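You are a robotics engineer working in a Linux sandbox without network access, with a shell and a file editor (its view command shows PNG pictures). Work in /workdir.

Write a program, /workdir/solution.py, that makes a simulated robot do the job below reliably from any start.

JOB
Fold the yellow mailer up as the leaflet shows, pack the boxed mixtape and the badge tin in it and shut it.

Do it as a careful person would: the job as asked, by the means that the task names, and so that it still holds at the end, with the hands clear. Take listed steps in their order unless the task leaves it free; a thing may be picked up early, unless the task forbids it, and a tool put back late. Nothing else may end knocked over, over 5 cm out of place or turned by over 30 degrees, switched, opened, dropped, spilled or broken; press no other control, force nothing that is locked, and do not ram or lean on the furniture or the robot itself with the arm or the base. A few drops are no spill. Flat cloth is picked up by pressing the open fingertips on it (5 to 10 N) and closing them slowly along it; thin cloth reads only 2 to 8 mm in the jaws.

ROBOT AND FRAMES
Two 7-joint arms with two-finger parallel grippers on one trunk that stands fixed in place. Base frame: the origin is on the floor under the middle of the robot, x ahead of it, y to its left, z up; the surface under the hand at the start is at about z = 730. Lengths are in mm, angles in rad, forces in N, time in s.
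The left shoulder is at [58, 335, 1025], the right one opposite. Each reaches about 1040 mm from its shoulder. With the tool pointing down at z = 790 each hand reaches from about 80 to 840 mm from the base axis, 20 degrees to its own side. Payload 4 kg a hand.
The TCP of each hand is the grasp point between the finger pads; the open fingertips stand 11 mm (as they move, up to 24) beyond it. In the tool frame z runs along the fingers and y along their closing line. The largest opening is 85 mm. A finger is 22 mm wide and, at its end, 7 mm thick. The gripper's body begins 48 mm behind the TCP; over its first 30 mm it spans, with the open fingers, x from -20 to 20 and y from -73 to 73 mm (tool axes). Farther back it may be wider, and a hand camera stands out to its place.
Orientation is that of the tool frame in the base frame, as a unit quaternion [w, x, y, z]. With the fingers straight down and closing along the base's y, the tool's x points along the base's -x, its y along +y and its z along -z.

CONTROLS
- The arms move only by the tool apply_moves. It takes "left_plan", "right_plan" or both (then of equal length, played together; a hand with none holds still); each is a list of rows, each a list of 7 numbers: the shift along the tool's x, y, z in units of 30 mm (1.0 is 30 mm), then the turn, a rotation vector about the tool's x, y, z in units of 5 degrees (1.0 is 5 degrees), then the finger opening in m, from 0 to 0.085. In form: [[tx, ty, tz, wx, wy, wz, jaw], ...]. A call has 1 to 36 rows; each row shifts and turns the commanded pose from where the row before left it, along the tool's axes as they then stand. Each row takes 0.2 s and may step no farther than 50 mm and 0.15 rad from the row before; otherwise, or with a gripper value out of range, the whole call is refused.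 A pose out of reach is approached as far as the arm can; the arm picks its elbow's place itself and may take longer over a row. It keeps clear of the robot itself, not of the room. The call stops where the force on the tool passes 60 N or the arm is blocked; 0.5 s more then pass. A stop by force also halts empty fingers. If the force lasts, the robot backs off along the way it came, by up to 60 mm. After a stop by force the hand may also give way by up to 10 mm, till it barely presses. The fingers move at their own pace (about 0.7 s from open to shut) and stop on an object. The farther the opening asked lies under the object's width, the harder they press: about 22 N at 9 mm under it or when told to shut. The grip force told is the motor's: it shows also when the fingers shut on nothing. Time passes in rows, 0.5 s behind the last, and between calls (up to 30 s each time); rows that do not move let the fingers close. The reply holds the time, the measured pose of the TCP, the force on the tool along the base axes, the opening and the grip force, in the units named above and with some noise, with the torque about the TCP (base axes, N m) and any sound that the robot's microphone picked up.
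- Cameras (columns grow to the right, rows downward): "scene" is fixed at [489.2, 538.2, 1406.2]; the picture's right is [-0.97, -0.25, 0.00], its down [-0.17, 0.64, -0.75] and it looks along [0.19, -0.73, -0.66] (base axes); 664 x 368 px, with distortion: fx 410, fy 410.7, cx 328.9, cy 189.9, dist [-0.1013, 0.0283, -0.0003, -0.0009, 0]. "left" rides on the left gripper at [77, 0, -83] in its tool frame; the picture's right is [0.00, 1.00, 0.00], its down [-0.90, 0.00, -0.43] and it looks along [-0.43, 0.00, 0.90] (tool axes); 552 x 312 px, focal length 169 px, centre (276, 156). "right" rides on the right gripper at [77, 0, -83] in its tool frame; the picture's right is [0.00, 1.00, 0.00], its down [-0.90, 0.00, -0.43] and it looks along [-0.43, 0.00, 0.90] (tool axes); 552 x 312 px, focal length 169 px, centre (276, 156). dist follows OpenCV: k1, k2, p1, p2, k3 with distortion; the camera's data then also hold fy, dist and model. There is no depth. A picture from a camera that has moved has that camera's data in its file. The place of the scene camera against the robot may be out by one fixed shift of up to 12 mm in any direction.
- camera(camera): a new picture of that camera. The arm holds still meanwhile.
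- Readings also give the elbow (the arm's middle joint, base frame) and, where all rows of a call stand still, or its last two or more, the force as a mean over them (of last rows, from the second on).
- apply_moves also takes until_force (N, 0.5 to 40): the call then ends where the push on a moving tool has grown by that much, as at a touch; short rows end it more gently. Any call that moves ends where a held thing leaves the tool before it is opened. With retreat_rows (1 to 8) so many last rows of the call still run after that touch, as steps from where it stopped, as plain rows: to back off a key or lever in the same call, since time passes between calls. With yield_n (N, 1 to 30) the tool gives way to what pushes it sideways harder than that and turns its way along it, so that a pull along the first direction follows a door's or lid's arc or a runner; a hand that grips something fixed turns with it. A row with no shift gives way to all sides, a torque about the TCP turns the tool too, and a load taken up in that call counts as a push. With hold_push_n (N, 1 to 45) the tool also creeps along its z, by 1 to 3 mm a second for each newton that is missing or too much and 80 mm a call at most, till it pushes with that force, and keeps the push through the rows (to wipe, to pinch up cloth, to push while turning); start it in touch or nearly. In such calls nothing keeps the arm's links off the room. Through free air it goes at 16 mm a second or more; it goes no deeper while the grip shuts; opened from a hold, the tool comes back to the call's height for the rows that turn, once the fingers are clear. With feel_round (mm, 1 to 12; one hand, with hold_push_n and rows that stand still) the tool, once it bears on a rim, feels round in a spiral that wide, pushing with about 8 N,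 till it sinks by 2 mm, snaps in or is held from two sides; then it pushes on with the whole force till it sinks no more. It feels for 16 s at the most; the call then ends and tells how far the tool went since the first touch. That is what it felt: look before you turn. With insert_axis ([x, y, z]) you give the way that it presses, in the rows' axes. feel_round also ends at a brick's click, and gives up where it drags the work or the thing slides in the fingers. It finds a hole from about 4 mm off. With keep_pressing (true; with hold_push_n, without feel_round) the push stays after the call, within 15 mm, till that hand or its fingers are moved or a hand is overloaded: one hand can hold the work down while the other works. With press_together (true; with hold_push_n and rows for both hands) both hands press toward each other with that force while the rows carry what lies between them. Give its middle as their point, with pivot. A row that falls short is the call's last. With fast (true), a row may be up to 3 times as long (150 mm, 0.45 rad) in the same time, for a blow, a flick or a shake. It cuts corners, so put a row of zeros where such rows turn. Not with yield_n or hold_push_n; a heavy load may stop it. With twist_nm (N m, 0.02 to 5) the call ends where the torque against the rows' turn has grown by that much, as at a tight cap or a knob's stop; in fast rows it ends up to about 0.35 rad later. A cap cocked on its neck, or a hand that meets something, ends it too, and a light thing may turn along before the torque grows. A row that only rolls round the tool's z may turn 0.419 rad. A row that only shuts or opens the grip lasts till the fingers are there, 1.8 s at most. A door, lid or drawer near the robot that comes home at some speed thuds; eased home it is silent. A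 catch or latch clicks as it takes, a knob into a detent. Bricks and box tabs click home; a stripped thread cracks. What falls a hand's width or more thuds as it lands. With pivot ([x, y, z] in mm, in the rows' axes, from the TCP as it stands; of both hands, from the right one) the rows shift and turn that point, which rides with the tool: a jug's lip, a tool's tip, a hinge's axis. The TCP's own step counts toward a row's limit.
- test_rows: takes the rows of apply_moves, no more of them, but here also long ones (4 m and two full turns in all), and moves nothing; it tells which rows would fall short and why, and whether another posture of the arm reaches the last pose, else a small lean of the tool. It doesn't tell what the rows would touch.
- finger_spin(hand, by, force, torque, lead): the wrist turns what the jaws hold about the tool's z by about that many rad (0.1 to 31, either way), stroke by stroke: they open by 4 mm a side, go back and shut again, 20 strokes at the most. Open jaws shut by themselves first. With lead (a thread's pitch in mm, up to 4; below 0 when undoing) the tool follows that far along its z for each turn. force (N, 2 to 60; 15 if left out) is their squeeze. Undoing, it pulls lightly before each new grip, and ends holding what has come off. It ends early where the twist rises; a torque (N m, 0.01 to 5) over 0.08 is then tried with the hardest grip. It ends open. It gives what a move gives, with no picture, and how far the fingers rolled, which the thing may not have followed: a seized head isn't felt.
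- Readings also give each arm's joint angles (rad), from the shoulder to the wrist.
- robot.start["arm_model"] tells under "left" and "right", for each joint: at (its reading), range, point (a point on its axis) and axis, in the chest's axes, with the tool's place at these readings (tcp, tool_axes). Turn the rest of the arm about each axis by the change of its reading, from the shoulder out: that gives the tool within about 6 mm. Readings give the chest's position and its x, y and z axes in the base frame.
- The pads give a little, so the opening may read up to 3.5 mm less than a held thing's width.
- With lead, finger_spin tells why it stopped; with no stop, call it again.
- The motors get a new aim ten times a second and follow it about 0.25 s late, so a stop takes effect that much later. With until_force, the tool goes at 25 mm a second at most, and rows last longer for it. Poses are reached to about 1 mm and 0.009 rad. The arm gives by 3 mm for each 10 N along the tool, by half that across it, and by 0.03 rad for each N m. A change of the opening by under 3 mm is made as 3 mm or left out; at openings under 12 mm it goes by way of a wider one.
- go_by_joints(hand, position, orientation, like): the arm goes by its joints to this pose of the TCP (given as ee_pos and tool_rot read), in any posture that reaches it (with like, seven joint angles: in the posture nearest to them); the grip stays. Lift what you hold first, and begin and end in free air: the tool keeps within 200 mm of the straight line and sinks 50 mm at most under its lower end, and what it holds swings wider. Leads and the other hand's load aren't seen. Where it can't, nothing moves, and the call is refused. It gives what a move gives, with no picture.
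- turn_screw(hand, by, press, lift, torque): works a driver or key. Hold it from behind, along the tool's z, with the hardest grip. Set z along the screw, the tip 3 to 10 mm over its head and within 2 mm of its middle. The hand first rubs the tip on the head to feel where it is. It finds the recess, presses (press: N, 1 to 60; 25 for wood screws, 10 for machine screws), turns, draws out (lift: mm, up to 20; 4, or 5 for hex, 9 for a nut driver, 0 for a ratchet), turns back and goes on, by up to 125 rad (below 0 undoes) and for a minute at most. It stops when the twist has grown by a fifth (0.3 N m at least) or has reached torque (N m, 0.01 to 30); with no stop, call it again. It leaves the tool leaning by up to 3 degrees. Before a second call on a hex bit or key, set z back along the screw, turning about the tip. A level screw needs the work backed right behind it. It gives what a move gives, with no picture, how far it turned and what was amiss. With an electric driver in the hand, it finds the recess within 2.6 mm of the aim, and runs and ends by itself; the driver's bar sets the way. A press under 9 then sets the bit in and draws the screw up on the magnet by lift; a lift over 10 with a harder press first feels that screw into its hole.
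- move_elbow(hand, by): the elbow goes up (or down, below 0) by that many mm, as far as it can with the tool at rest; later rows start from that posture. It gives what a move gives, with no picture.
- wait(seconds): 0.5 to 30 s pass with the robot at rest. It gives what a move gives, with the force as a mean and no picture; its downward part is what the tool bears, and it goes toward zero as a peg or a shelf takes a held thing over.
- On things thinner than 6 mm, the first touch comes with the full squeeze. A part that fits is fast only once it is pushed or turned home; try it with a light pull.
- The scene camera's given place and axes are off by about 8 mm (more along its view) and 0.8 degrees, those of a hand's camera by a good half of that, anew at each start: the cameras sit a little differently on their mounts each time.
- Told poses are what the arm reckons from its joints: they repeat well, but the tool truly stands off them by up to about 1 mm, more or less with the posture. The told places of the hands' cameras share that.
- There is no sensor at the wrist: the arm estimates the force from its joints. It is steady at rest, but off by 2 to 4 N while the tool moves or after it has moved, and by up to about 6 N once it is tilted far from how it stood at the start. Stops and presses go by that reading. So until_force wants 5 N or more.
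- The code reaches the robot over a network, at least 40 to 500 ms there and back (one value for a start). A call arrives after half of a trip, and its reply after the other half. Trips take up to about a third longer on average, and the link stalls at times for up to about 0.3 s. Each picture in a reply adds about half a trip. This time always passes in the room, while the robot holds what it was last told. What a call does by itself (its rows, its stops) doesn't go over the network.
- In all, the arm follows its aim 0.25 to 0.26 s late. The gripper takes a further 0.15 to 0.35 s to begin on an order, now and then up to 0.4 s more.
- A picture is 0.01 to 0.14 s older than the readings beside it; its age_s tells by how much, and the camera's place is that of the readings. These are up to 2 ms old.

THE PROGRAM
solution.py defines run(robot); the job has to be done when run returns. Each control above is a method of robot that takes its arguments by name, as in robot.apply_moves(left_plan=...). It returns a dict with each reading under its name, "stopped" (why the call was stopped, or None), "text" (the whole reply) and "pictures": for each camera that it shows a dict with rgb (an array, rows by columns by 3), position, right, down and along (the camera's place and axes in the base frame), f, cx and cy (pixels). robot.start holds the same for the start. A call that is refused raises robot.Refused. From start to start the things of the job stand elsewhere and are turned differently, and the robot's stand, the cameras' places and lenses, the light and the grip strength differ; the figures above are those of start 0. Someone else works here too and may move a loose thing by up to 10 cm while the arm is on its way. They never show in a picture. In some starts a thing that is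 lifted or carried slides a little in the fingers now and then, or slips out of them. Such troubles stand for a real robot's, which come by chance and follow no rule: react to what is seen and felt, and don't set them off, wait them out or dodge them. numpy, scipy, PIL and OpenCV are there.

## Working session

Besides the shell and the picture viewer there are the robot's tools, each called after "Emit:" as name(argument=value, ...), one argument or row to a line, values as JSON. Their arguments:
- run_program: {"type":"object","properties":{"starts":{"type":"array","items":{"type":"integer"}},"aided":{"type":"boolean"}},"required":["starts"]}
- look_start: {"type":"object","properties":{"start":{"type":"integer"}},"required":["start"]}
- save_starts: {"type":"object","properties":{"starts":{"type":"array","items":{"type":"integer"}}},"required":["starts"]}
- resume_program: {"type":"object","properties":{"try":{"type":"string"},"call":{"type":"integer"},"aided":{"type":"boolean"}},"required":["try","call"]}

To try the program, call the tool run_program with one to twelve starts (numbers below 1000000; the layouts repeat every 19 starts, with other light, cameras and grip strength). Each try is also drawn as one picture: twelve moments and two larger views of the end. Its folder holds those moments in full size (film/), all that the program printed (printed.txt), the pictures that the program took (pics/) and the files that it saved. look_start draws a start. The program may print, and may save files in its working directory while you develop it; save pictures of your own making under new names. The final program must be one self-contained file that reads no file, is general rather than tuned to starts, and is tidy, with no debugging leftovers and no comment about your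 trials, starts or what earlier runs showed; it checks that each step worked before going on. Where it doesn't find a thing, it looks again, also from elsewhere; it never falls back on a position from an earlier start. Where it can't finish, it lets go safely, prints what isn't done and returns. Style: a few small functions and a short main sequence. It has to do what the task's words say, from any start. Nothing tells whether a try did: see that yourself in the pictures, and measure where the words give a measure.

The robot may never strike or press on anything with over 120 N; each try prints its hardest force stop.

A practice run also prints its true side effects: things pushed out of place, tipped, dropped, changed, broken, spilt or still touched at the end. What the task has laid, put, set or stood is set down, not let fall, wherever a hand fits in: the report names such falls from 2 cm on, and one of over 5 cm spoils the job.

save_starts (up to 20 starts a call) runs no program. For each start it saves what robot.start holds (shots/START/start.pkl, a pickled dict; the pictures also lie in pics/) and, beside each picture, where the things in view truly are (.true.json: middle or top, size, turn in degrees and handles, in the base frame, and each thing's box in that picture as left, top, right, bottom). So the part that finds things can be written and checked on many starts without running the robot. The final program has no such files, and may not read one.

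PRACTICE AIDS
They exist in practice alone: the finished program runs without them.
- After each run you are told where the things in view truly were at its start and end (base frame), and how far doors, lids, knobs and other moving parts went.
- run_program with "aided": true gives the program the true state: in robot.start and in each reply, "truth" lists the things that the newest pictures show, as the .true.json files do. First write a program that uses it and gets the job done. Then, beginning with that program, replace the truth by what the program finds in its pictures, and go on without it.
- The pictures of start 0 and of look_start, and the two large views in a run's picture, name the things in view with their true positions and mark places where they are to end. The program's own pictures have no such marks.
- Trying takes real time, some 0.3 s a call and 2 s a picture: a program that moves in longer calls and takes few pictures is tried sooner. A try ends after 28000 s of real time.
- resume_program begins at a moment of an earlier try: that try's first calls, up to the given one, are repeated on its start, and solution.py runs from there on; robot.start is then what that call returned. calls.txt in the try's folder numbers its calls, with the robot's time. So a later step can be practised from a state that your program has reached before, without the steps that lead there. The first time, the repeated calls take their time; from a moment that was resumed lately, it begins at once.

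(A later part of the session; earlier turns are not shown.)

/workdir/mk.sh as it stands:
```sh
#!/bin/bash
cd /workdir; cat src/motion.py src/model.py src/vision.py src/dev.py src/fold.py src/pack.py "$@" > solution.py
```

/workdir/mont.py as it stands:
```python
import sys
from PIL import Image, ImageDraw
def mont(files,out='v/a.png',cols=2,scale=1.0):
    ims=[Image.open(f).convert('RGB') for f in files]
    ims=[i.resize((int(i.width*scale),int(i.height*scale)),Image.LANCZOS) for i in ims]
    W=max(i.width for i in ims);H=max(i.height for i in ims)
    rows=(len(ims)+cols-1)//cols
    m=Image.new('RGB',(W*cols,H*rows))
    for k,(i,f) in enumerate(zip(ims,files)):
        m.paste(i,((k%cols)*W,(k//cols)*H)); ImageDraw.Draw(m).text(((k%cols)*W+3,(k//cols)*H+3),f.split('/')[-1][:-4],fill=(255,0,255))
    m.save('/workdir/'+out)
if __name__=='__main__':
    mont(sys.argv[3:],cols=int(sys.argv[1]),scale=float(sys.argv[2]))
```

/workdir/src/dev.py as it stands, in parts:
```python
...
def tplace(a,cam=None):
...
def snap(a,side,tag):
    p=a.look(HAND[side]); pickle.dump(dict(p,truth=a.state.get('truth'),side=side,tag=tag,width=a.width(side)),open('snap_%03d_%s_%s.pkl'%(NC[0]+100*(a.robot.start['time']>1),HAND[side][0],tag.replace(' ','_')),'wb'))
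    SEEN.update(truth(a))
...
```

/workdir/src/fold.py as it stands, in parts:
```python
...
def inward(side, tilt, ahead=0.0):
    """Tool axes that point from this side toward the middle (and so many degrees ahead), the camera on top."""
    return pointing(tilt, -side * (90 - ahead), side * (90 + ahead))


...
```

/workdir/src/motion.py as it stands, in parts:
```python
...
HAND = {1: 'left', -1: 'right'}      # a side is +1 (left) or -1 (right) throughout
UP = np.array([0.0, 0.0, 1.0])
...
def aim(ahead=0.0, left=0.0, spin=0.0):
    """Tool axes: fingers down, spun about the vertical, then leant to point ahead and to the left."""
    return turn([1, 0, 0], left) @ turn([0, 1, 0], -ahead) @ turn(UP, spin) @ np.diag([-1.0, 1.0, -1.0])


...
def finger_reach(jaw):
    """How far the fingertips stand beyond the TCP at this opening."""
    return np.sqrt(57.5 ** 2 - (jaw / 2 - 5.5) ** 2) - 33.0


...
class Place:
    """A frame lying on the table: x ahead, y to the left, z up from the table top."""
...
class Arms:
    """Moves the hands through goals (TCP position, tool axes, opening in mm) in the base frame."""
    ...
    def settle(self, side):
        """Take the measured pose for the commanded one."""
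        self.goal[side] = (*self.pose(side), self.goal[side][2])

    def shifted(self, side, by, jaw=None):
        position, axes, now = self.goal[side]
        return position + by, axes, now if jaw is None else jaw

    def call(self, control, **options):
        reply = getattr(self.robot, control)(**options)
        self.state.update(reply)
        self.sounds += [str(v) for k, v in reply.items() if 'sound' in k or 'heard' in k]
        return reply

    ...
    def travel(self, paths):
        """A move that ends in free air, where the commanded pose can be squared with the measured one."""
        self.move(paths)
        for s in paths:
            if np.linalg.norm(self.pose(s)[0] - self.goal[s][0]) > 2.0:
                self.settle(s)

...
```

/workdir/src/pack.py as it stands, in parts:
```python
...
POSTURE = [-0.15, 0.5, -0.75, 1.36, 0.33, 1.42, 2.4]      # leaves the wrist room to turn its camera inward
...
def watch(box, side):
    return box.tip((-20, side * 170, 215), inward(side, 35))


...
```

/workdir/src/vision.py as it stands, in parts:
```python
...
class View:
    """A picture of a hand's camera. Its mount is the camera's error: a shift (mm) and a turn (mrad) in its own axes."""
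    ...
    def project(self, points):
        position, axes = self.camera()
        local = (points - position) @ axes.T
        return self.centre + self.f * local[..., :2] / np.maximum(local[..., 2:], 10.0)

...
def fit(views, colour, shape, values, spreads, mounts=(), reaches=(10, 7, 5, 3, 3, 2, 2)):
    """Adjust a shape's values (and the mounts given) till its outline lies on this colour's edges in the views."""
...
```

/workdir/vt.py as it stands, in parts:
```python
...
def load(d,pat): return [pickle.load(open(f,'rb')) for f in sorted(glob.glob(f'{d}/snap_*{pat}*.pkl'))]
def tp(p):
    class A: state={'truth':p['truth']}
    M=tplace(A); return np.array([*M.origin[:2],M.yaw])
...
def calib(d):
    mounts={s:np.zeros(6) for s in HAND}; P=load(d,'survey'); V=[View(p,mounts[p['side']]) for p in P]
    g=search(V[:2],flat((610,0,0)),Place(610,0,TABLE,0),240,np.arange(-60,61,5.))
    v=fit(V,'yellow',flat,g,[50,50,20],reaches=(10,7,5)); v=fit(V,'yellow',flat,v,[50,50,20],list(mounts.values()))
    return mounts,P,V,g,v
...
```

```bash
cd /workdir && cat runs/041_start14/printed.txt | cut -c1-330; ls start0/pics
```

```text
[[-0.382, 0.349, -1.065, 1.676, 0.583, 1.061, 2.122], [-0.372, 0.346, -1.051, 1.677, 0.578, 1.058, 2.126]]
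[[-0.742, 0.909, -0.897, 1.204, -0.129, 1.332, 1.67], [-0.742, 0.906, -0.902, 1.203, -0.12, 1.33, 1.662]]
11 31s gripped l e[-1.3 1.4 -2.5] F[0.4 0.2 -0.1] r e[0.5 0.2 0.1] F[0.8 1.2 0.1]
6 17.2
15 37s leaning l e[-1.4 1.6 -1.2] F[0.8 0.3 2.3] r e[0.4 0.3 0.3] F[2.4 1.4 -1.0]  [592.0, -153.0, 731.0] -106.0 
27 59s slid [511.   0.] 0.0 RBe=1 [ 1.3  0.5 -1. ]
29 61s slid [511.   0.] 0.0 RBe=1 [ 1.2  0.  -1.1]
40 88s back [504.8  -2. ] -3.3 back=87 LBe=-21 Lwing=8 lid=1 tuck flap=-1 [-3.8 -4.9 24.1]
50 117s front [510.3  -5. ] -1.0 back=84 front=90 LBe=-21 LFe=-35 Lwing=7 lid=1 RBe=-23 tuck flap=-1 [-1.2  2.1 32.5]
56 135s ears [510.3  -5. ] -1.0 back=80 front=86 LBe=-21 LFe=-35 Lwing=7 lid=1 RBe=88 RFe=88 Rwing=1 [-1.2  2.  33. ]
60 149s straight [510.3  -5. ] -1.0 back=87 front=90 LBe=-21 LFe=-35 Lwing=-2 lid=1 RBe=88 Rwing=2 tuck flap=-1 [-0.1  1.2 32. ]
64 162s pinched l e[3.4 -2.1 0.0] F[0.7 1.1 31.7] r e[0.7 -0.7 3.6] F[-1.2 -2.1 9.5] back=87 front=90 LBe=-21 LFe=-35 RBe=90 RFe=90 Rinner=110 Rwing=2 Router=90 Rwall top=70 [511.0, -5.0, 731.0] -91.0 
9.2
  note 66 [('heard', 'click, click')]
67 166s pressed l e[3.5 -2.1 0.0] F[1.2 0.7 30.9] r e[0.9 2.1 15.7] F[-6.0 -3.4 31.4] back=87 front=90 LBe=-21 LFe=-35 RBe=90 RFe=90 Rinner=87 Rwing=2 Router=90 Rwall top=94 [511.0, -5.0, 731.0] -91.0 
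[  1.  -96.8  51.7] ['click, click']
70 171s side [510.8  -5.3] -1.0 back=88 front=90 LBe=-21 LFe=-35 Lwing=-2 lid=1 RBe=89 Rinner=86 Rwing=2 [ 0.6  1.4 32.2]
76 185s swapped [510.6  -4. ] -0.9 back=88 front=90 Lwing=-2 lid=1 RBe=89 RFe=89 Rinner=86 Rwing=1 Router=89 Rwall top=93 tuck flap=-1 [-7.6 -5.2 30.6]
82 203s ears [511.7  -3.2] -1.0 back=88 front=90 LBe=88 LFe=90 lid=-1 RBe=89 RFe=89 Rinner=86 Rwing=1 Router=89 Rwall top=93 tuck flap=-1 [-5.4 -4.2 29.5]
86 215s pinched l e[0.5 0.9 5.0] F[0.4 1.5 10.6] r e[1.8 1.9 0.0] F[-3.8 -3.3 28.8] back=88 front=90 LBe=90 LFe=90 Linner=110 Louter=90 Lwall top=70 RBe=89 RFe=89 Rinner=86 Router=89 Rwall top=93 [512.0, -2.0, 731.0] -91.0 
9.6
  note 88 [('heard', 'click, click')]
89 220s pressed l e[0.9 -1.5 15.7] F[-5.9 3.0 30.5] r e[2.0 2.0 0.0] F[-4.6 -3.9 29.9] back=89 LBe=90 LFe=90 Linner=87 Lwing=-2 Louter=90 Lwall top=94 RBe=89 RFe=89 Rinner=86 Router=89 Rwall top=93 [512.0, -2.0, 731.0] -91.0 
[ 1.  97.5 51.7] ['click, click', 'click, click']
93 227s side [511.9  -2.7] -1.1 front=90 Lwing=-2 Louter=89 Lwall top=93 lid=-1 RBe=89 RFe=89 Rinner=86 Rwing=1 Router=89 Rwall top=93 tuck flap=-1 [ 1.2 -1.4  1.2]
96 233s lid gripped l e[0.5 1.0 -0.2] F[0.5 1.0 0.6] r e[0.1 -0.4 -0.1] F[-1.0 -1.1 0.6] back=89 front=90 Lwing=-2 Lwall top=93 RBe=89 RFe=89 Rinner=86 Rwing=1 Router=89 Rwall top=93 [513.0, -3.0, 731.0] -91.0 
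2.8
100 241s tray [558.1   0.3] 0.0 front=90 LFe=89 Lwing=-2 Louter=89 Lwall top=93 RBe=89 RFe=89 Rinner=86 Rwing=1 Router=89 Rwall top=93 [-0.4 -0.9  0. ]
106 256s gripped l e[4.7 0.2 16.4] F[0.6 0.1 21.5] r e[0.1 0.2 0.0] F[0.9 -2.5 36.4]
0.0
109 260s over box l e[-0.3 -0.5 -0.4] F[-0.3 0.4 0.5] r e[-0.1 0.0 0.0] F[1.3 -1.0 36.8] back=89 front=90 Linner=86 Louter=89 Lwall top=93 RBe=90 RFe=90 Rinner=86 Rwing=1 Router=90 Rwall top=94 [558.0, 1.0, 731.0] -90.0 
111 263s in box l e[-0.4 -0.2 -0.6] F[-0.1 0.0 1.7] r e[-0.1 0.1 0.0] F[0.4 -1.4 37.4] back=89 front=90 LBe=89 Linner=86 Louter=89 Lwall top=93 RBe=90 RFe=90 Rinner=86 Rwing=1 Router=90 Rwall top=94 [558.0, 1.0, 731.0] -90.0 
113 266s let go l e[-0.6 -0.7 -0.7] F[2.1 -2.1 -0.5] r e[0.0 -0.3 -0.1] F[1.6 -1.3 38.0] back=85 front=87 LBe=89 Linner=87 Louter=89 Lwall top=92 RBe=90 RFe=90 Rinner=86 Rwing=1 Router=90 Rwall top=94 [558.0, 1.0, 733.0] -90.0 1
118 274s tape in [558.7 -18.3] -3.8 back=89 front=89 Lwing=-2 Lwall top=92 lid=-1 RBe=89 RFe=89 Rinner=86 Rwing=1 Router=89 Rwall top=93 [ 1.1  2.5 -2.4]
120 278s tape in [558.7 -18. ] -3.7 Linner=87 Lwing=-2 Louter=89 Lwall top=92 lid=-1 RBe=89 RFe=89 Rinner=86 Rwing=1 Router=89 Rwall top=93 [-0.2  0.5 -1.8]
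126 292s gripped l e[0.3 -0.1 -0.1] F[-0.7 1.1 34.9] r e[-0.8 -0.3 0.3] F[1.0 0.1 0.9]
50.0
129 297s over box l e[0.4 -0.2 -0.1] F[-0.3 0.9 34.9] r e[0.6 0.3 0.2] F[0.2 -1.0 -0.1] LBe=90 Linner=87 Lwing=-2 Louter=90 Lwall top=92 lid=-1 RBe=89 RFe=89 Rinner=86 Rwing=1 Router=89 Rwall top=93 [559.0, -19.0, 731.0] -94.0 
131 300s in box l e[0.4 -0.3 -0.1] F[-0.9 1.4 34.8] r e[0.3 0.6 1.4] F[1.0 0.9 1.3] back=89 front=89 LBe=90 Linner=87 Lwing=-2 Louter=90 Lwall top=92 RBe=89 RFe=89 Rinner=86 Router=89 Rwall top=93 [559.0, -19.0, 731.0] -94.0 
133 302s let go l e[0.5 -0.3 -0.1] F[-1.0 1.0 35.0] r e[-0.1 0.8 0.9] F[-1.5 1.1 1.1] back=89 front=89 LBe=90 Linner=87 Lwing=-2 Louter=90 Lwall top=92 RBe=89 RFe=89 Rinner=86 Router=89 Rwall top=93 [559.0, -19.0, 732.0] -94.0 
138 309s tin in [557.4  -7. ] -3.1 back=89 front=89 Lwing=-2 Lwall top=92 lid=-1 RBe=89 RFe=89 Rinner=86 Rwing=1 Router=89 Rwall top=93 [-0.6 -0.4  0.7]
140 312s tin in [557.3  -7. ] -3.0 LBe=89 Linner=87 Lwing=-2 Louter=89 Lwall top=92 lid=-1 RFe=89 Rinner=86 Rwing=1 Router=89 Rwall top=93 [ 1.6 -0.6  0.2]
[(array([126.5, 401.3,   8. ]), -88.0, 180), (array([  4.2, -46.8,  13. ]), -89.0, 0)]
143 318s lid gripped l e[-0.3 -0.5 -0.7] F[1.7 0.3 -0.5] r e[-0.5 -0.2 -0.5] F[-0.3 -0.7 -0.6] back=89 front=89 LBe=89 Linner=87 Lwing=-2 Louter=89 Lwall top=92 RBe=89 Rwing=1 Rwall top=93 [557.0, -7.0, 731.0] -93.0 
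2.8
146 324s wing over l e[-0.1 1.0 -0.6] F[2.2 1.2 -1.4] r e[0.2 -1.6 -0.5] F[0.2 -3.5 0.3] back=90 front=90 LBe=89 Linner=87 Lwing=165 Louter=89 Lwall top=92 RBe=89 Rwing=1 Rwall top=93 [559.0, -9.0, 731.0] -93.0 
8.8
150 333s wing [558.3  -7. ] -3.0 LBe=89 Linner=87 Lwing=91 Louter=89 Lwall top=92 RBe=89 Rinner=86 Rwing=1 Router=89 Rwall top=93 [1.4 0.3 0.5]
153 338s lid gripped l e[-0.2 -0.6 -0.5] F[0.2 1.8 2.1] r e[1.3 0.2 -1.1] F[1.5 1.3 0.3] back=90 front=90 LBe=89 Lwing=91 Lwall top=92 RBe=89 Rinner=86 Rwing=1 Router=89 Rwall top=93 [559.0, -7.0, 731.0] -93.0 
2.8
156 346s wing over l e[-0.6 -0.1 -0.4] F[-0.5 3.2 1.4] r e[0.2 -1.1 -0.8] F[1.5 -0.1 -1.3] back=90 front=90 Lwing=91 Lwall top=92 RBe=89 RFe=89 Rinner=86 Rwing=172 Router=89 Rwall top=93 [559.0, -6.0, 732.0] -93.0 
6.0
160 355s tuck rest l e[-0.8 -0.4 -1.0] F[1.6 0.9 1.4] r e[0.0 0.2 -0.9] F[0.4 -0.5 -2.0] back=90 front=90 Lwing=91 Lwall top=92 RBe=89 RFe=89 Rinner=86 Rwing=172 Router=89 Rwall top=93 tuck flap=71 [558.0, -5.0, 732.0] -94.0 
163 359s tuck [561.4   1.4] -1.9 back=90 Lwing=91 Louter=89 Lwall top=92 RBe=89 RFe=89 Rinner=86 Rwing=103 Router=89 Rwall top=93 tuck flap=71 [ 2.9  1.  -1.9]
165 362s tuck [561.3   1.3] -1.9 LBe=89 Linner=87 Lwing=91 Louter=89 Lwall top=92 RFe=89 Rinner=86 Rwing=103 Router=89 Rwall top=93 tuck flap=71 [ 2.1 -0.6 -1.3]
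171 378s tuck in l e[-2.1 -0.6 4.3] F[-2.3 1.7 8.7] r e[0.2 0.1 -0.1] F[2.0 0.8 35.3] back=90 front=90 Lwing=91 Lwall top=92 lid=67 RBe=90 RFe=90 Rinner=86 Rwing=103 Router=90 Rwall top=93 tuck flap=117 [561.0, 2.0, 731.0] -92.0 
174 382s lid down l e[0.1 0.3 0.8] F[2.7 2.7 4.8] r e[0.0 0.0 0.0] F[1.9 0.4 35.2] back=92 front=89 Lwing=91 Lwall top=92 lid=90 RBe=90 RFe=90 Rinner=86 Rwing=103 Router=90 Rwall top=93 tuck flap=89 [561.0, 2.0, 731.0] -92.0 
178 387s shut [559.8  -9.2] -2.2 back=91 front=89 Louter=89 Lwall top=92 lid=90 RBe=90 RFe=89 Rinner=86 Rwing=103 Router=89 Rwall top=93 tuck flap=89 [ 1.4  1.3 -2.2]
180 390s shut [560.   -9.3] -2.2 LBe=90 Linner=87 Lwing=91 Louter=89 Lwall top=92 lid=90 RBe=90 RFe=89 Rinner=86 Rwing=103 Router=89 Rwall top=93 tuck flap=89 [ 2.3 -1.7 -1.3]
000_left.json
000_left.png
000_right.json
000_right.png
000_scene.json
000_scene.png
```

View /workdir/start0/pics/000_scene.png

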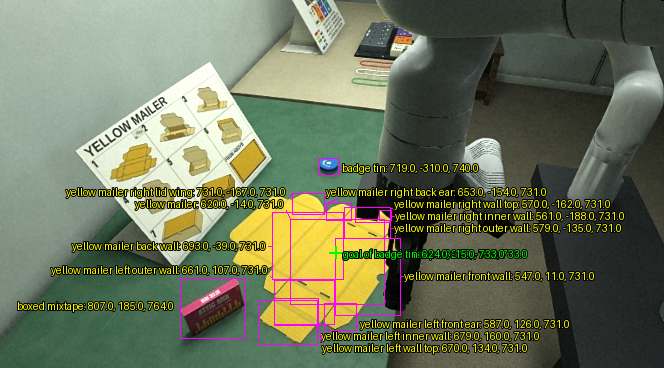

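```bash
cd /workdir && python3 mont.py 2 0.9 runs/041_start18/film/0[5-9]*.png runs/041_start18/film/10*.png && cp v/a.png v/b.png && python3 - <<'E'
import pickle,cv2,numpy as np
d='runs/041_start14/'
ims=[]
for f in ['snap_018_l_laid.pkl','snap_105_l_over_flat.pkl']:
    p=pickle.load(open(d+f,'rb')); ims.append(np.array(p['rgb'])[:,:,::-1]); print([(t['name'],t['centre'],t['yaw']) for t in p['truth'] if 'mix' in t['name']],p['position'])
cv2.imwrite('v/a.png',np.hstack(ims))
E
sed -n 100,112p runs/041_start14/calls.txt; ls runs/041_start14/pics | tail -40 | tr '\n' ' '; ls runs/041_start14/film
```

```text
[('boxed mixtape', [673.0, 393.0, 738.0], -88.0)] [674.3 313.9 941. ]
[('boxed mixtape', [673.0, 393.0, 738.0], -88.0)] [674.5 316.3 946.1]
100 241.1 s camera
101 245.5 s apply_moves
102 247.3 s apply_moves
103 249.1 s apply_moves
104 251.2 s apply_moves
105 251.5 s camera
106 255.7 s apply_moves
107 256.9 s apply_moves
108 260.4 s apply_moves
109 260.7 s camera
110 262.8 s apply_moves
111 263.1 s camera
112 266.0 s apply_moves
150_right.json 150_right.png 156_right.json 156_right.png 161_right.json 161_right.png 163_right.json 163_right.png 165_right.json 165_right.png 167_right.json 167_right.png 170_left.json 170_left.png 172_right.json 172_right.png 176_right.json 176_right.png 179_left.json 179_left.png 184_left.json 184_left.png 187_left.json 187_left.png 190_right.json 190_right.png 195_left.json 195_left.png 198_left.json 198_left.png 200_right.json 200_right.png 207_left.json 207_left.png 210_left.json 210_left.png 214_left.json 214_left.png 216_right.json 216_right.png 00_0s.png
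01_31s.png
02_55s.png
03_72s.png
04_93s.png
05_124s.png
06_152s.png
07_192s.png
08_227s.png
09_266s.png
10_333s.png
11_391s.png
```

View /workdir/v/b.png

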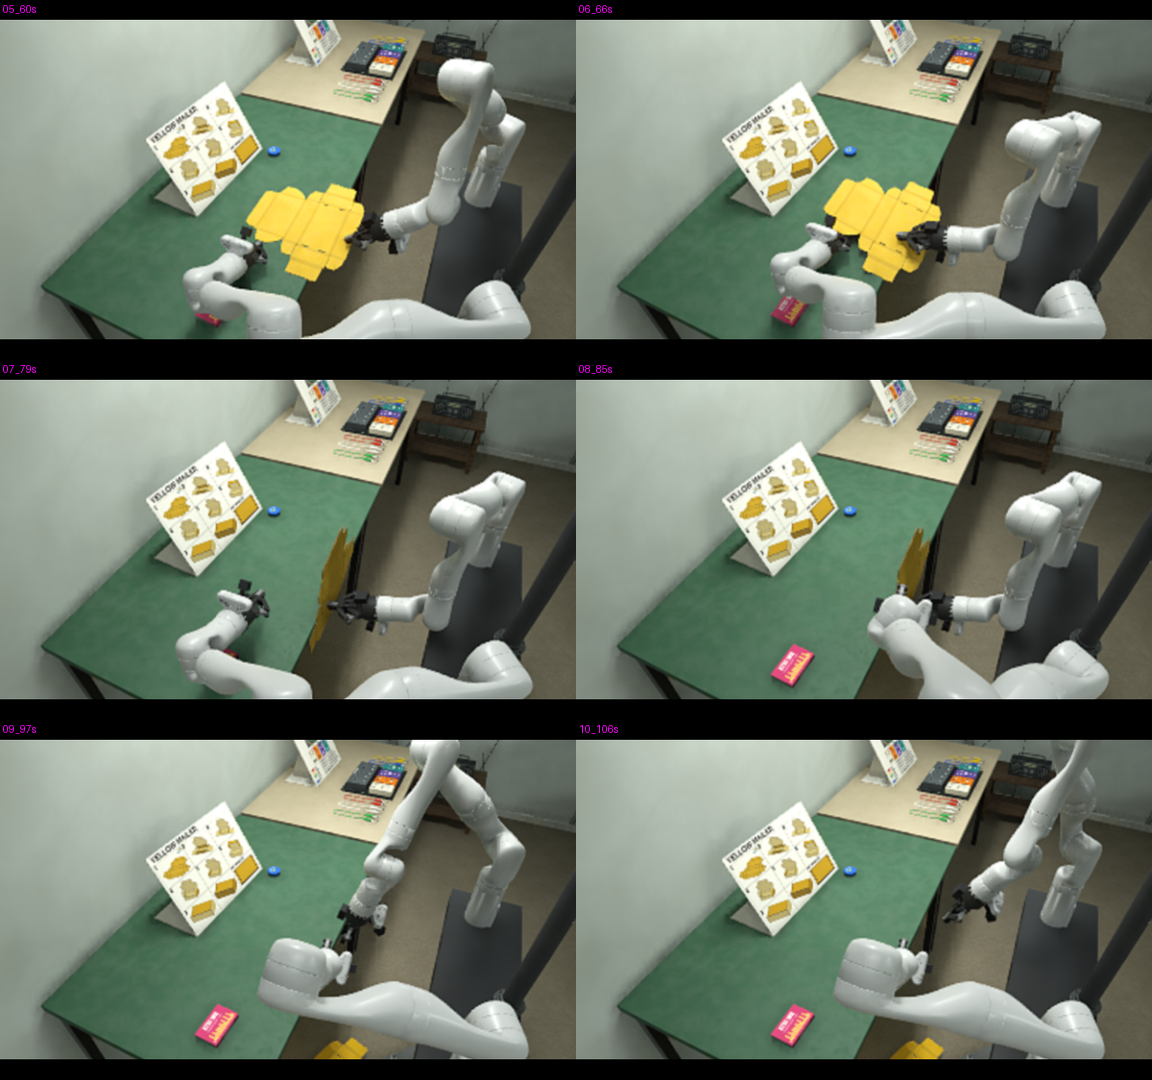

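View /workdir/v/a.png

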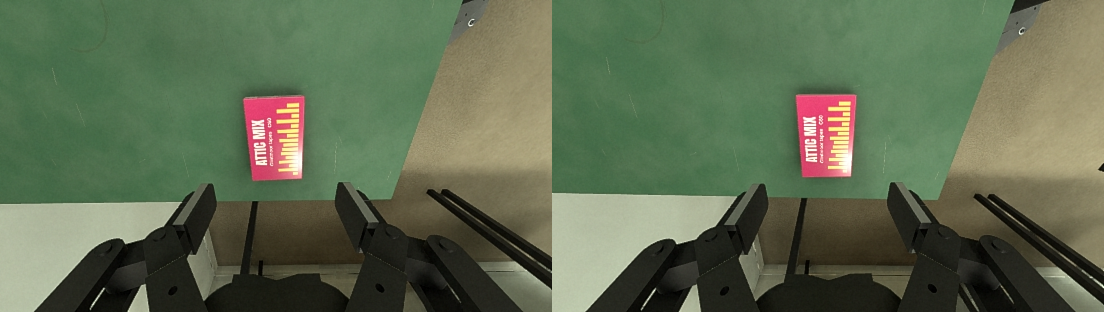

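```bash
cd /workdir && cat > vc.py <<'E'
from vt import *
def fitmount(P,mounts):
    """mounts with the true poses fixed: use a joint shape"""
    pass
for d in ['runs/040_start1','runs/040_start2','runs/040_start9','runs/041_start14','runs/041_start18']:
    mounts,P,V,g,v=calib(d); print(d,'survey err',v-tp(P[0]),*mounts.values())
    Q=load(d,'near')+load(d,'slid')
    print([ (p['tag'],p['side']) for p in Q])
    W=[View(p,mounts[p['side']]) for p in Q]
    T=tp(Q[-1])
    print(' before',*[fit([w],'yellow',flat,T+(2,2,1),[50,50,20])-T for w in W])
    v=fit(W,'yellow',flat,T+(2,2,1),[50,50,20],list(mounts.values()))
    print(' joint',v-T,*mounts.values())
    print(' after',*[fit([w],'yellow',flat,T+(2,2,1),[50,50,20])-T for w in W])
    T0=tp(P[0]); print(' survey after',*[fit([w],'yellow',flat,T0,[50,50,20])-T0 for w in V])
E
python3 vc.py
```

```text
runs/040_start1 survey err [1.52 0.54 0.26] [-4.51  0.26 11.6  -4.27  3.96  4.31] [ 2.15 -5.45  3.39  0.79  5.36 -0.99]
[('slid', 1), ('slid', -1)]
 before [4.04 1.91 0.49] [3.48 0.73 0.21]
 joint [4.99 1.12 0.41] [-4.39 -1.73  8.17  0.35  8.71  1.67] [ 2.26 -7.36  0.59  5.09  0.62  1.54]
 after [5.   1.07 0.42] [5.  1.1 0.4]
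 survey after [-0.9  -2.1   0.09] [-0.59  2.68  0.46] [ 4.48  2.62 -0.04] [4.31 0.19 0.47]
runs/040_start2 survey err [-0.46  1.33 -0.  ] [-2.45 -2.91  3.52 -0.11  0.57  9.19] [ 0.7  -7.99  4.7   5.47  6.46  4.32]
[('slid', 1), ('slid', -1)]
 before [-0.78 -0.83  0.19] [ 0.35  0.9  -0.03]
 joint [1.75 0.33 0.05] [-2.51 -2.79  2.2   2.8   7.76  7.2 ] [ 0.65 -7.99  2.77  7.13  1.95  5.89]
 after [1.76 0.33 0.05] [1.77 0.3  0.05]
 survey after [-1.85 -5.5  -0.05] [-0.92  2.16  0.21] [ 2.2   3.32 -0.06] [ 2.23  0.5  -0.09]
runs/040_start9 survey err [ 0.17 -0.34  0.04] [ 0.3  -0.82  1.37  2.9  -5.93  1.36] [ 4.2  -0.74  4.05  1.43 -8.65  8.36]
[('slid', 1), ('slid', -1)]
 before [1.37 0.21 0.24] [1.17 1.12 0.09]
 joint [3.12 0.17 0.16] [ 0.57 -1.02 -0.07  3.63 -0.16  0.68] [  4.45  -1.01   2.33   4.99 -13.41   8.66]
 after [3.12 0.17 0.15] [3.11 0.14 0.16]
 survey after [-0.67 -2.07 -0.12] [-0.08  3.34  0.06] [2.82 0.11 0.05] [ 3.2  -2.07  0.01]
runs/041_start14 survey err [0.79 2.09 0.07] [-0.94  1.08  1.93 -4.09 -6.13 -4.63] [ 1.52 -2.36  0.78  6.11 -0.63  1.7 ]
[('near', 1), ('near', -1), ('slid', 1), ('slid', -1)]
 before [ 0.73 -1.7   0.53] [ 2.48  1.69 -0.23] [ 1.15 -0.1   0.29] [1.94 0.71 0.05]
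 joint [7.81 0.07 0.03] [-8.2   2.46 -1.18 -4.03 -6.36 -6.13] [ 6.91 -0.78 -2.27  5.32 -1.82 -1.13]
 after [7.78 0.07 0.02] [7.79 0.05 0.03] [7.85 0.47 0.13] [ 7.89  0.18 -0.08]
 survey after [ 1.89 -6.01  0.08] [0.96 6.83 0.03] [7.41 1.94 0.04] [ 7.67  2.52 -0.46]
runs/041_start18 survey err [ 0.84 -0.19  0.1 ] [ 4.34 -0.4   2.86 -2.49 -1.15  0.45] [ 2.41 -3.52  7.73  3.47  0.77 -0.92]
[('near', 1), ('near', -1), ('slid', 1), ('slid', -1)]
 before [ 2.54 -0.37  0.3 ] [ 2.78 -0.96 -0.32] [2.34 0.17 0.14] [ 2.65 -0.9  -0.18]
 joint [13.49 -0.65 -0.09] [-6.73 -1.69  0.13  0.03 -0.78  0.44] [12.41 -5.07  3.66  8.79 -1.48 -2.17]
 after [13.49 -0.6  -0.1 ] [13.5  -0.72 -0.1 ] [13.52 -0.7   0.08] [13.47 -0.59 -0.19]
 survey after [  1.39 -12.49   0.16] [ 1.72 14.59 -0.03] [13.11  0.26  0.1 ] [13.12 -2.06  0.17]
```

```bash
cd /workdir && cat > vf.py <<'E'
from vt import *
def toolframe(p):
    ax=np.array([p['right'],p['down'],p['along']])
    C=np.array([[0,1,0],[-0.9,0,-0.43],[-0.43,0,0.9]]); 
    a=np.arctan2(0.43,0.90); C=np.array([[0,1,0],[-np.cos(a),0,-np.sin(a)],[-np.sin(a),0,np.cos(a)]])
    R=ax.T@C; return np.array(p['position'])-R@[77,0,-83],R
def pads(pos,R,jaw):
    r=finger_reach(jaw)
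    return [np.array([(x,s*(jaw/2+y),z) for x in(-11,11) for y in(0,7) for z in(r,r-37)])@R.T+pos for s in(1,-1)]
if __name__=='__main__':
    ims=[]
    for p in [load('runs/041_start14','over_flat')[0],load('runs/041_start14','slid')[0],load('runs/041_start18','survey1')[1],load('runs/041_start18','laid')[0]]:
        v=View(p,np.zeros(6)); S=pads(*toolframe(p),max(p['width'],0)); print(p['width'],p['f'],p['cx'],p['cy'],p['rgb'].shape)
        k=5; im=cv2.resize(np.array(p['rgb'])[:,:,::-1],None,fx=k,fy=k,interpolation=cv2.INTER_CUBIC); im=(255*(im/255.)**0.6).astype(np.uint8)
        for q in v.project(np.vstack(S)): cv2.circle(im,tuple(np.round((q+.5)*k-.5).astype(int)),3,(0,0,255),-1)
        ims.append(im[165*k:265*k,166*k:386*k])
    cv2.imwrite('v/a.png',np.vstack(ims)[::1])
E
python3 vf.py; cat start0/pics/000_left.json; python3 -c "
import pickle; s=pickle.load(open('/workdir/shots/0/start.pkl','rb')); print(s['left_ee_pos'],s['left_tool_rot'],{k:v for k,v in s['pictures']['left'].items() if k!='rgb'})"
```

```text
85.2 168.8 276.0 156.0 (312, 552, 3)
0.0 168.8 276.0 156.0 (312, 552, 3)
0.0 168.8 276.0 156.0 (312, 552, 3)
85.3 168.8 276.0 156.0 (312, 552, 3)
{"position": [413.3, 232.4, 1111.2], "right": [0.0021, 1.0, 0.0025], "down": [0.9033, -0.003, 0.4291], "along": [0.4291, 0.0014, -0.9033], "f": 168.8, "cx": 276.0, "cy": 156.0, "age_s": 0.024}[490.8, 232.4, 1029.8] [0.0, 0.001, 1.0, 0.001] {'position': array([ 413.3,  232.4, 1111.2]), 'right': array([0.0021, 1.    , 0.0025]), 'down': array([ 0.9033, -0.003 ,  0.4291]), 'along': array([ 0.4291,  0.0014, -0.9033]), 'f': 168.8, 'cx': 276.0, 'cy': 156.0, 'age_s': 0.024}
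```

View /workdir/v/a.png

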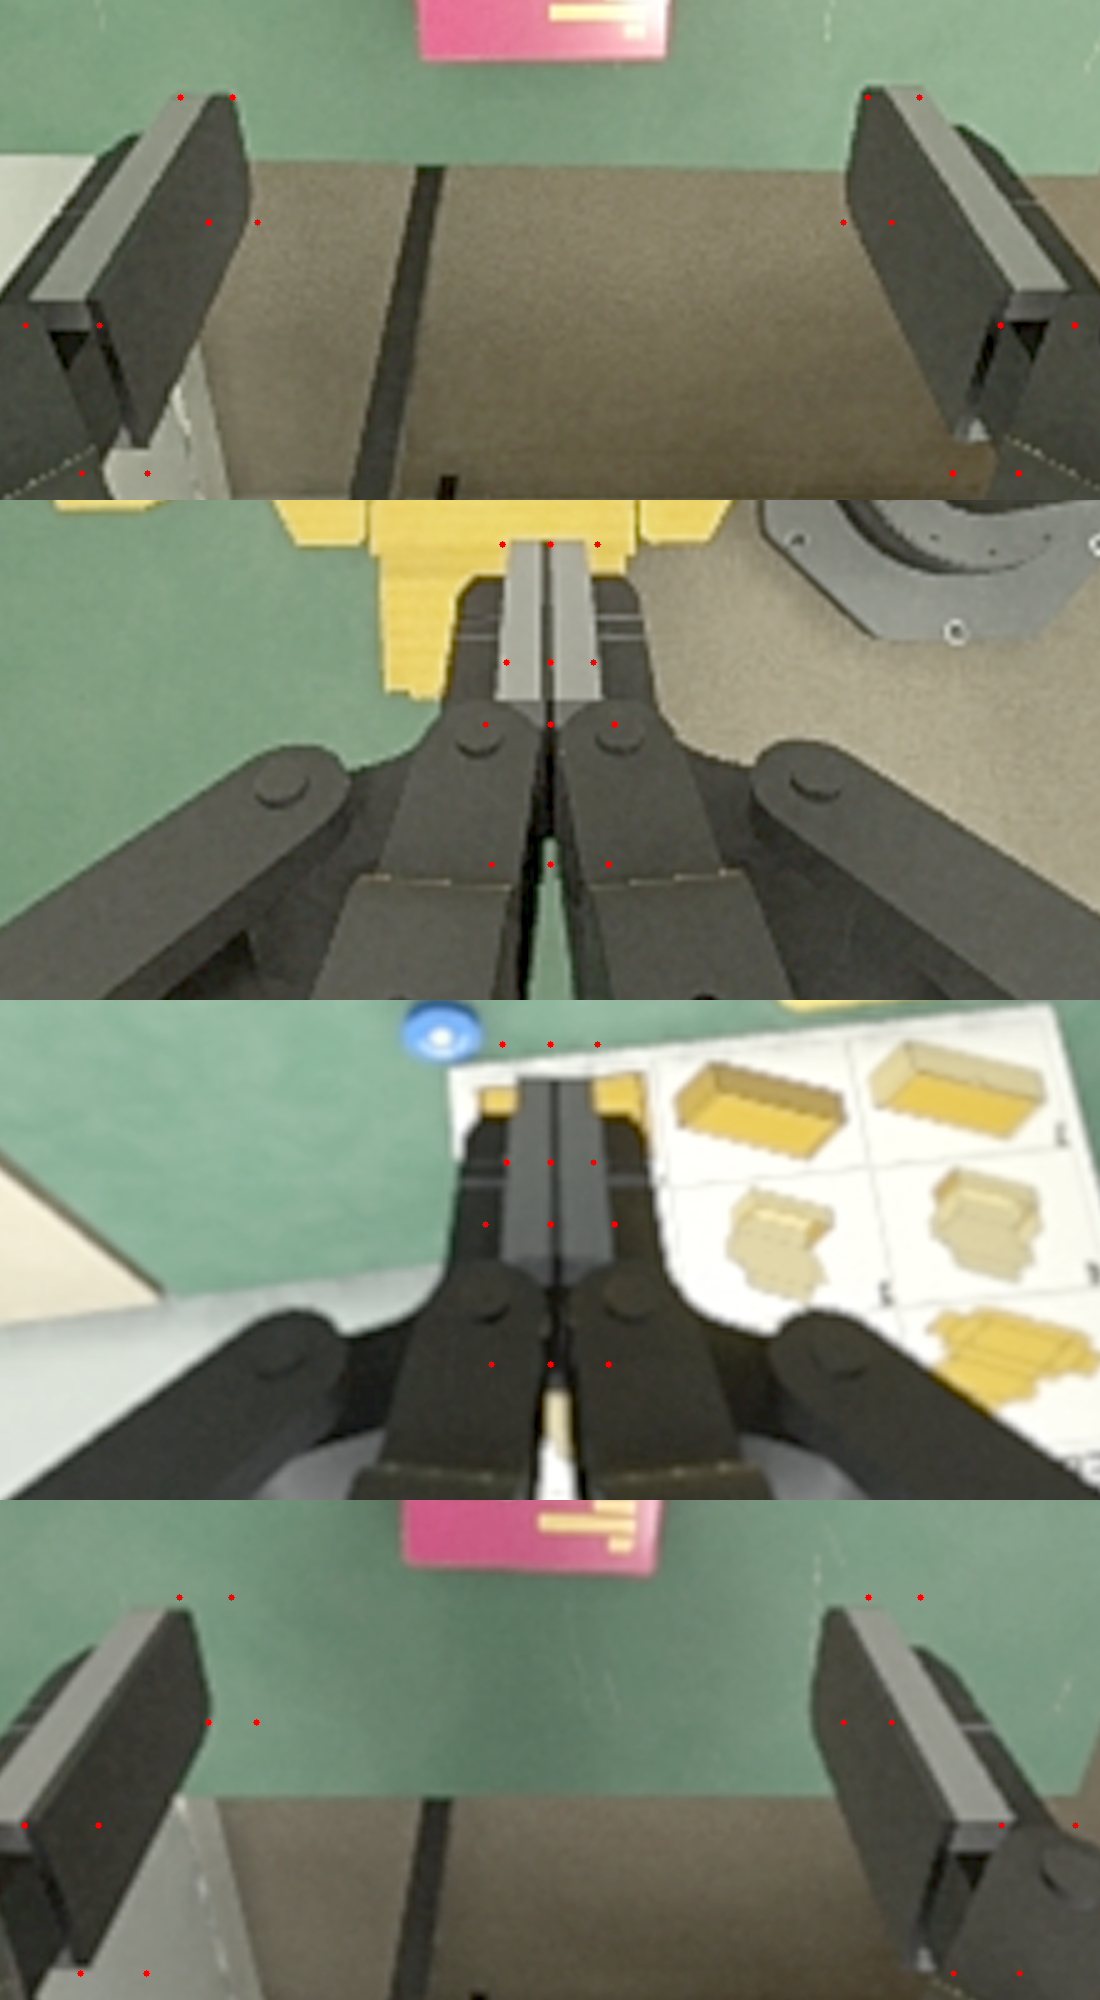

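```bash
cd /workdir && python3 - <<'E'
import pickle,cv2,numpy as np
ims=[]
for s in (0,3,7,11):
    st=pickle.load(open(f'shots/{s}/start.pkl','rb'))
    ims.append(np.hstack([np.array(st['pictures'][h]['rgb'])[:,:,::-1] for h in('left','right')]))
cv2.imwrite('v/a.png',np.vstack(ims))
E
```

```text
(no output)
```

View /workdir/v/a.png

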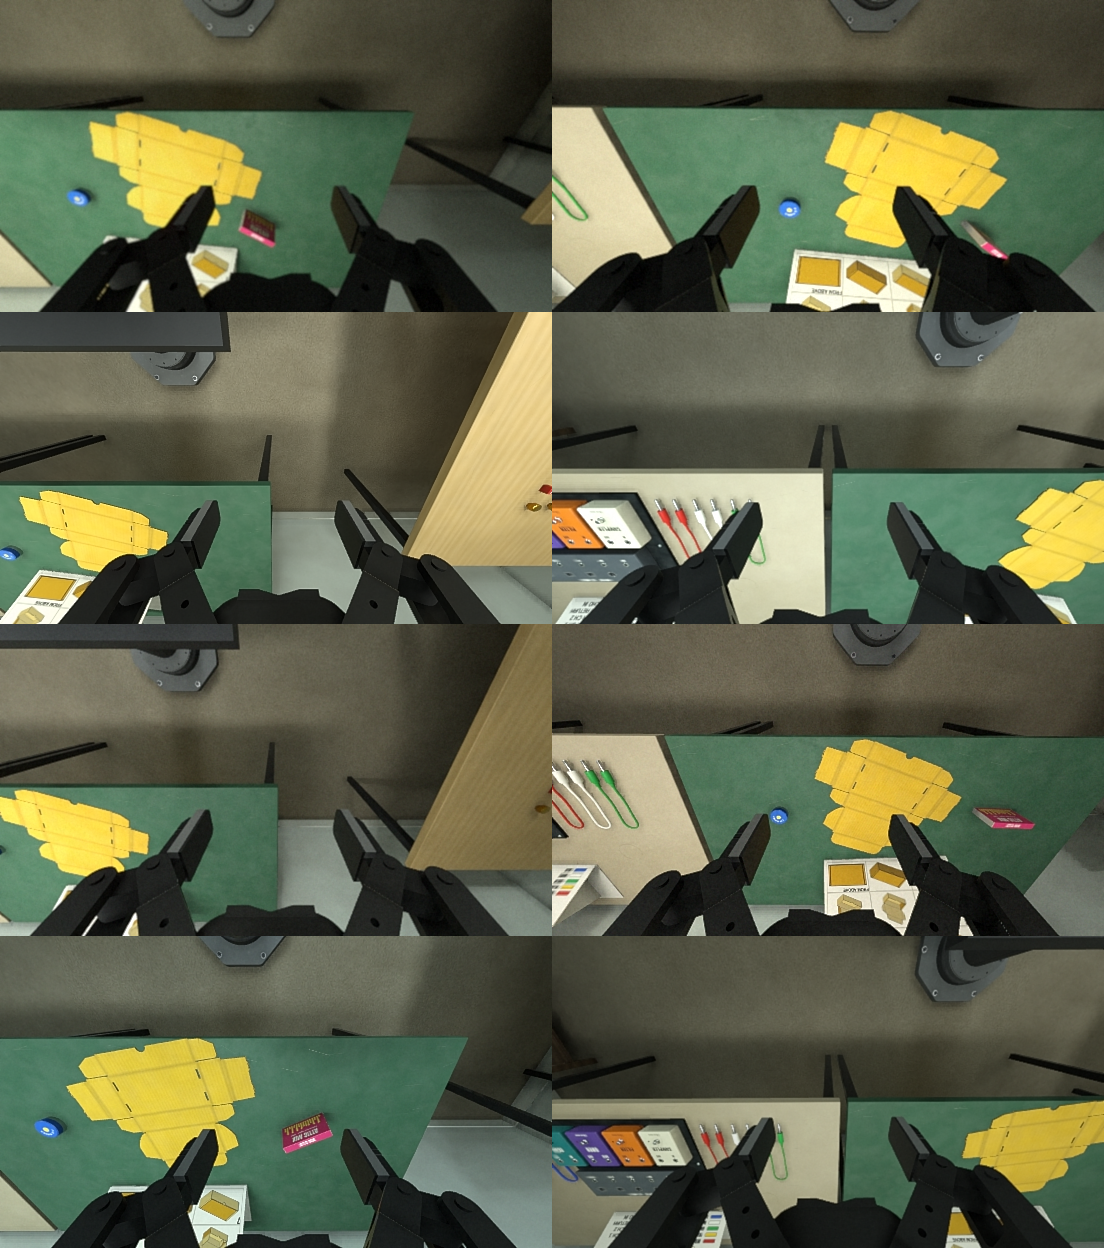

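```bash
cd /workdir && cat > t11.py <<'E'
def run(robot):
    a=Arms(robot)
    for s in HAND:
        x, y, z, w = Rotation.from_matrix(aim(ahead=20, spin=10 * s)).as_quat()
        a.call('go_by_joints', hand=HAND[s], position=[510, 180 * s, 1050], orientation=[w, x, y, z], like=POSTURE)
        a.settle(s)
    a.travel({s: [a.shifted(s, 0 * UP, 0)] for s in HAND})
    for s in HAND: snap(a,s,'survey1')
    M=tplace(a)
    a.travel({s: [(np.array([650, 290 * s, 980.0]), inward(s, 45), 56)]*3 for s in HAND})
    for s in HAND: snap(a,s,'survey2')
    G=Place(M.origin[0],M.origin[1],730,0)
    a.travel({s:[watch(G,s)]*2 for s in HAND})
    for s in HAND: snap(a,s,'watch')
E
./mk.sh t11.py
```

```text
(no output)
```

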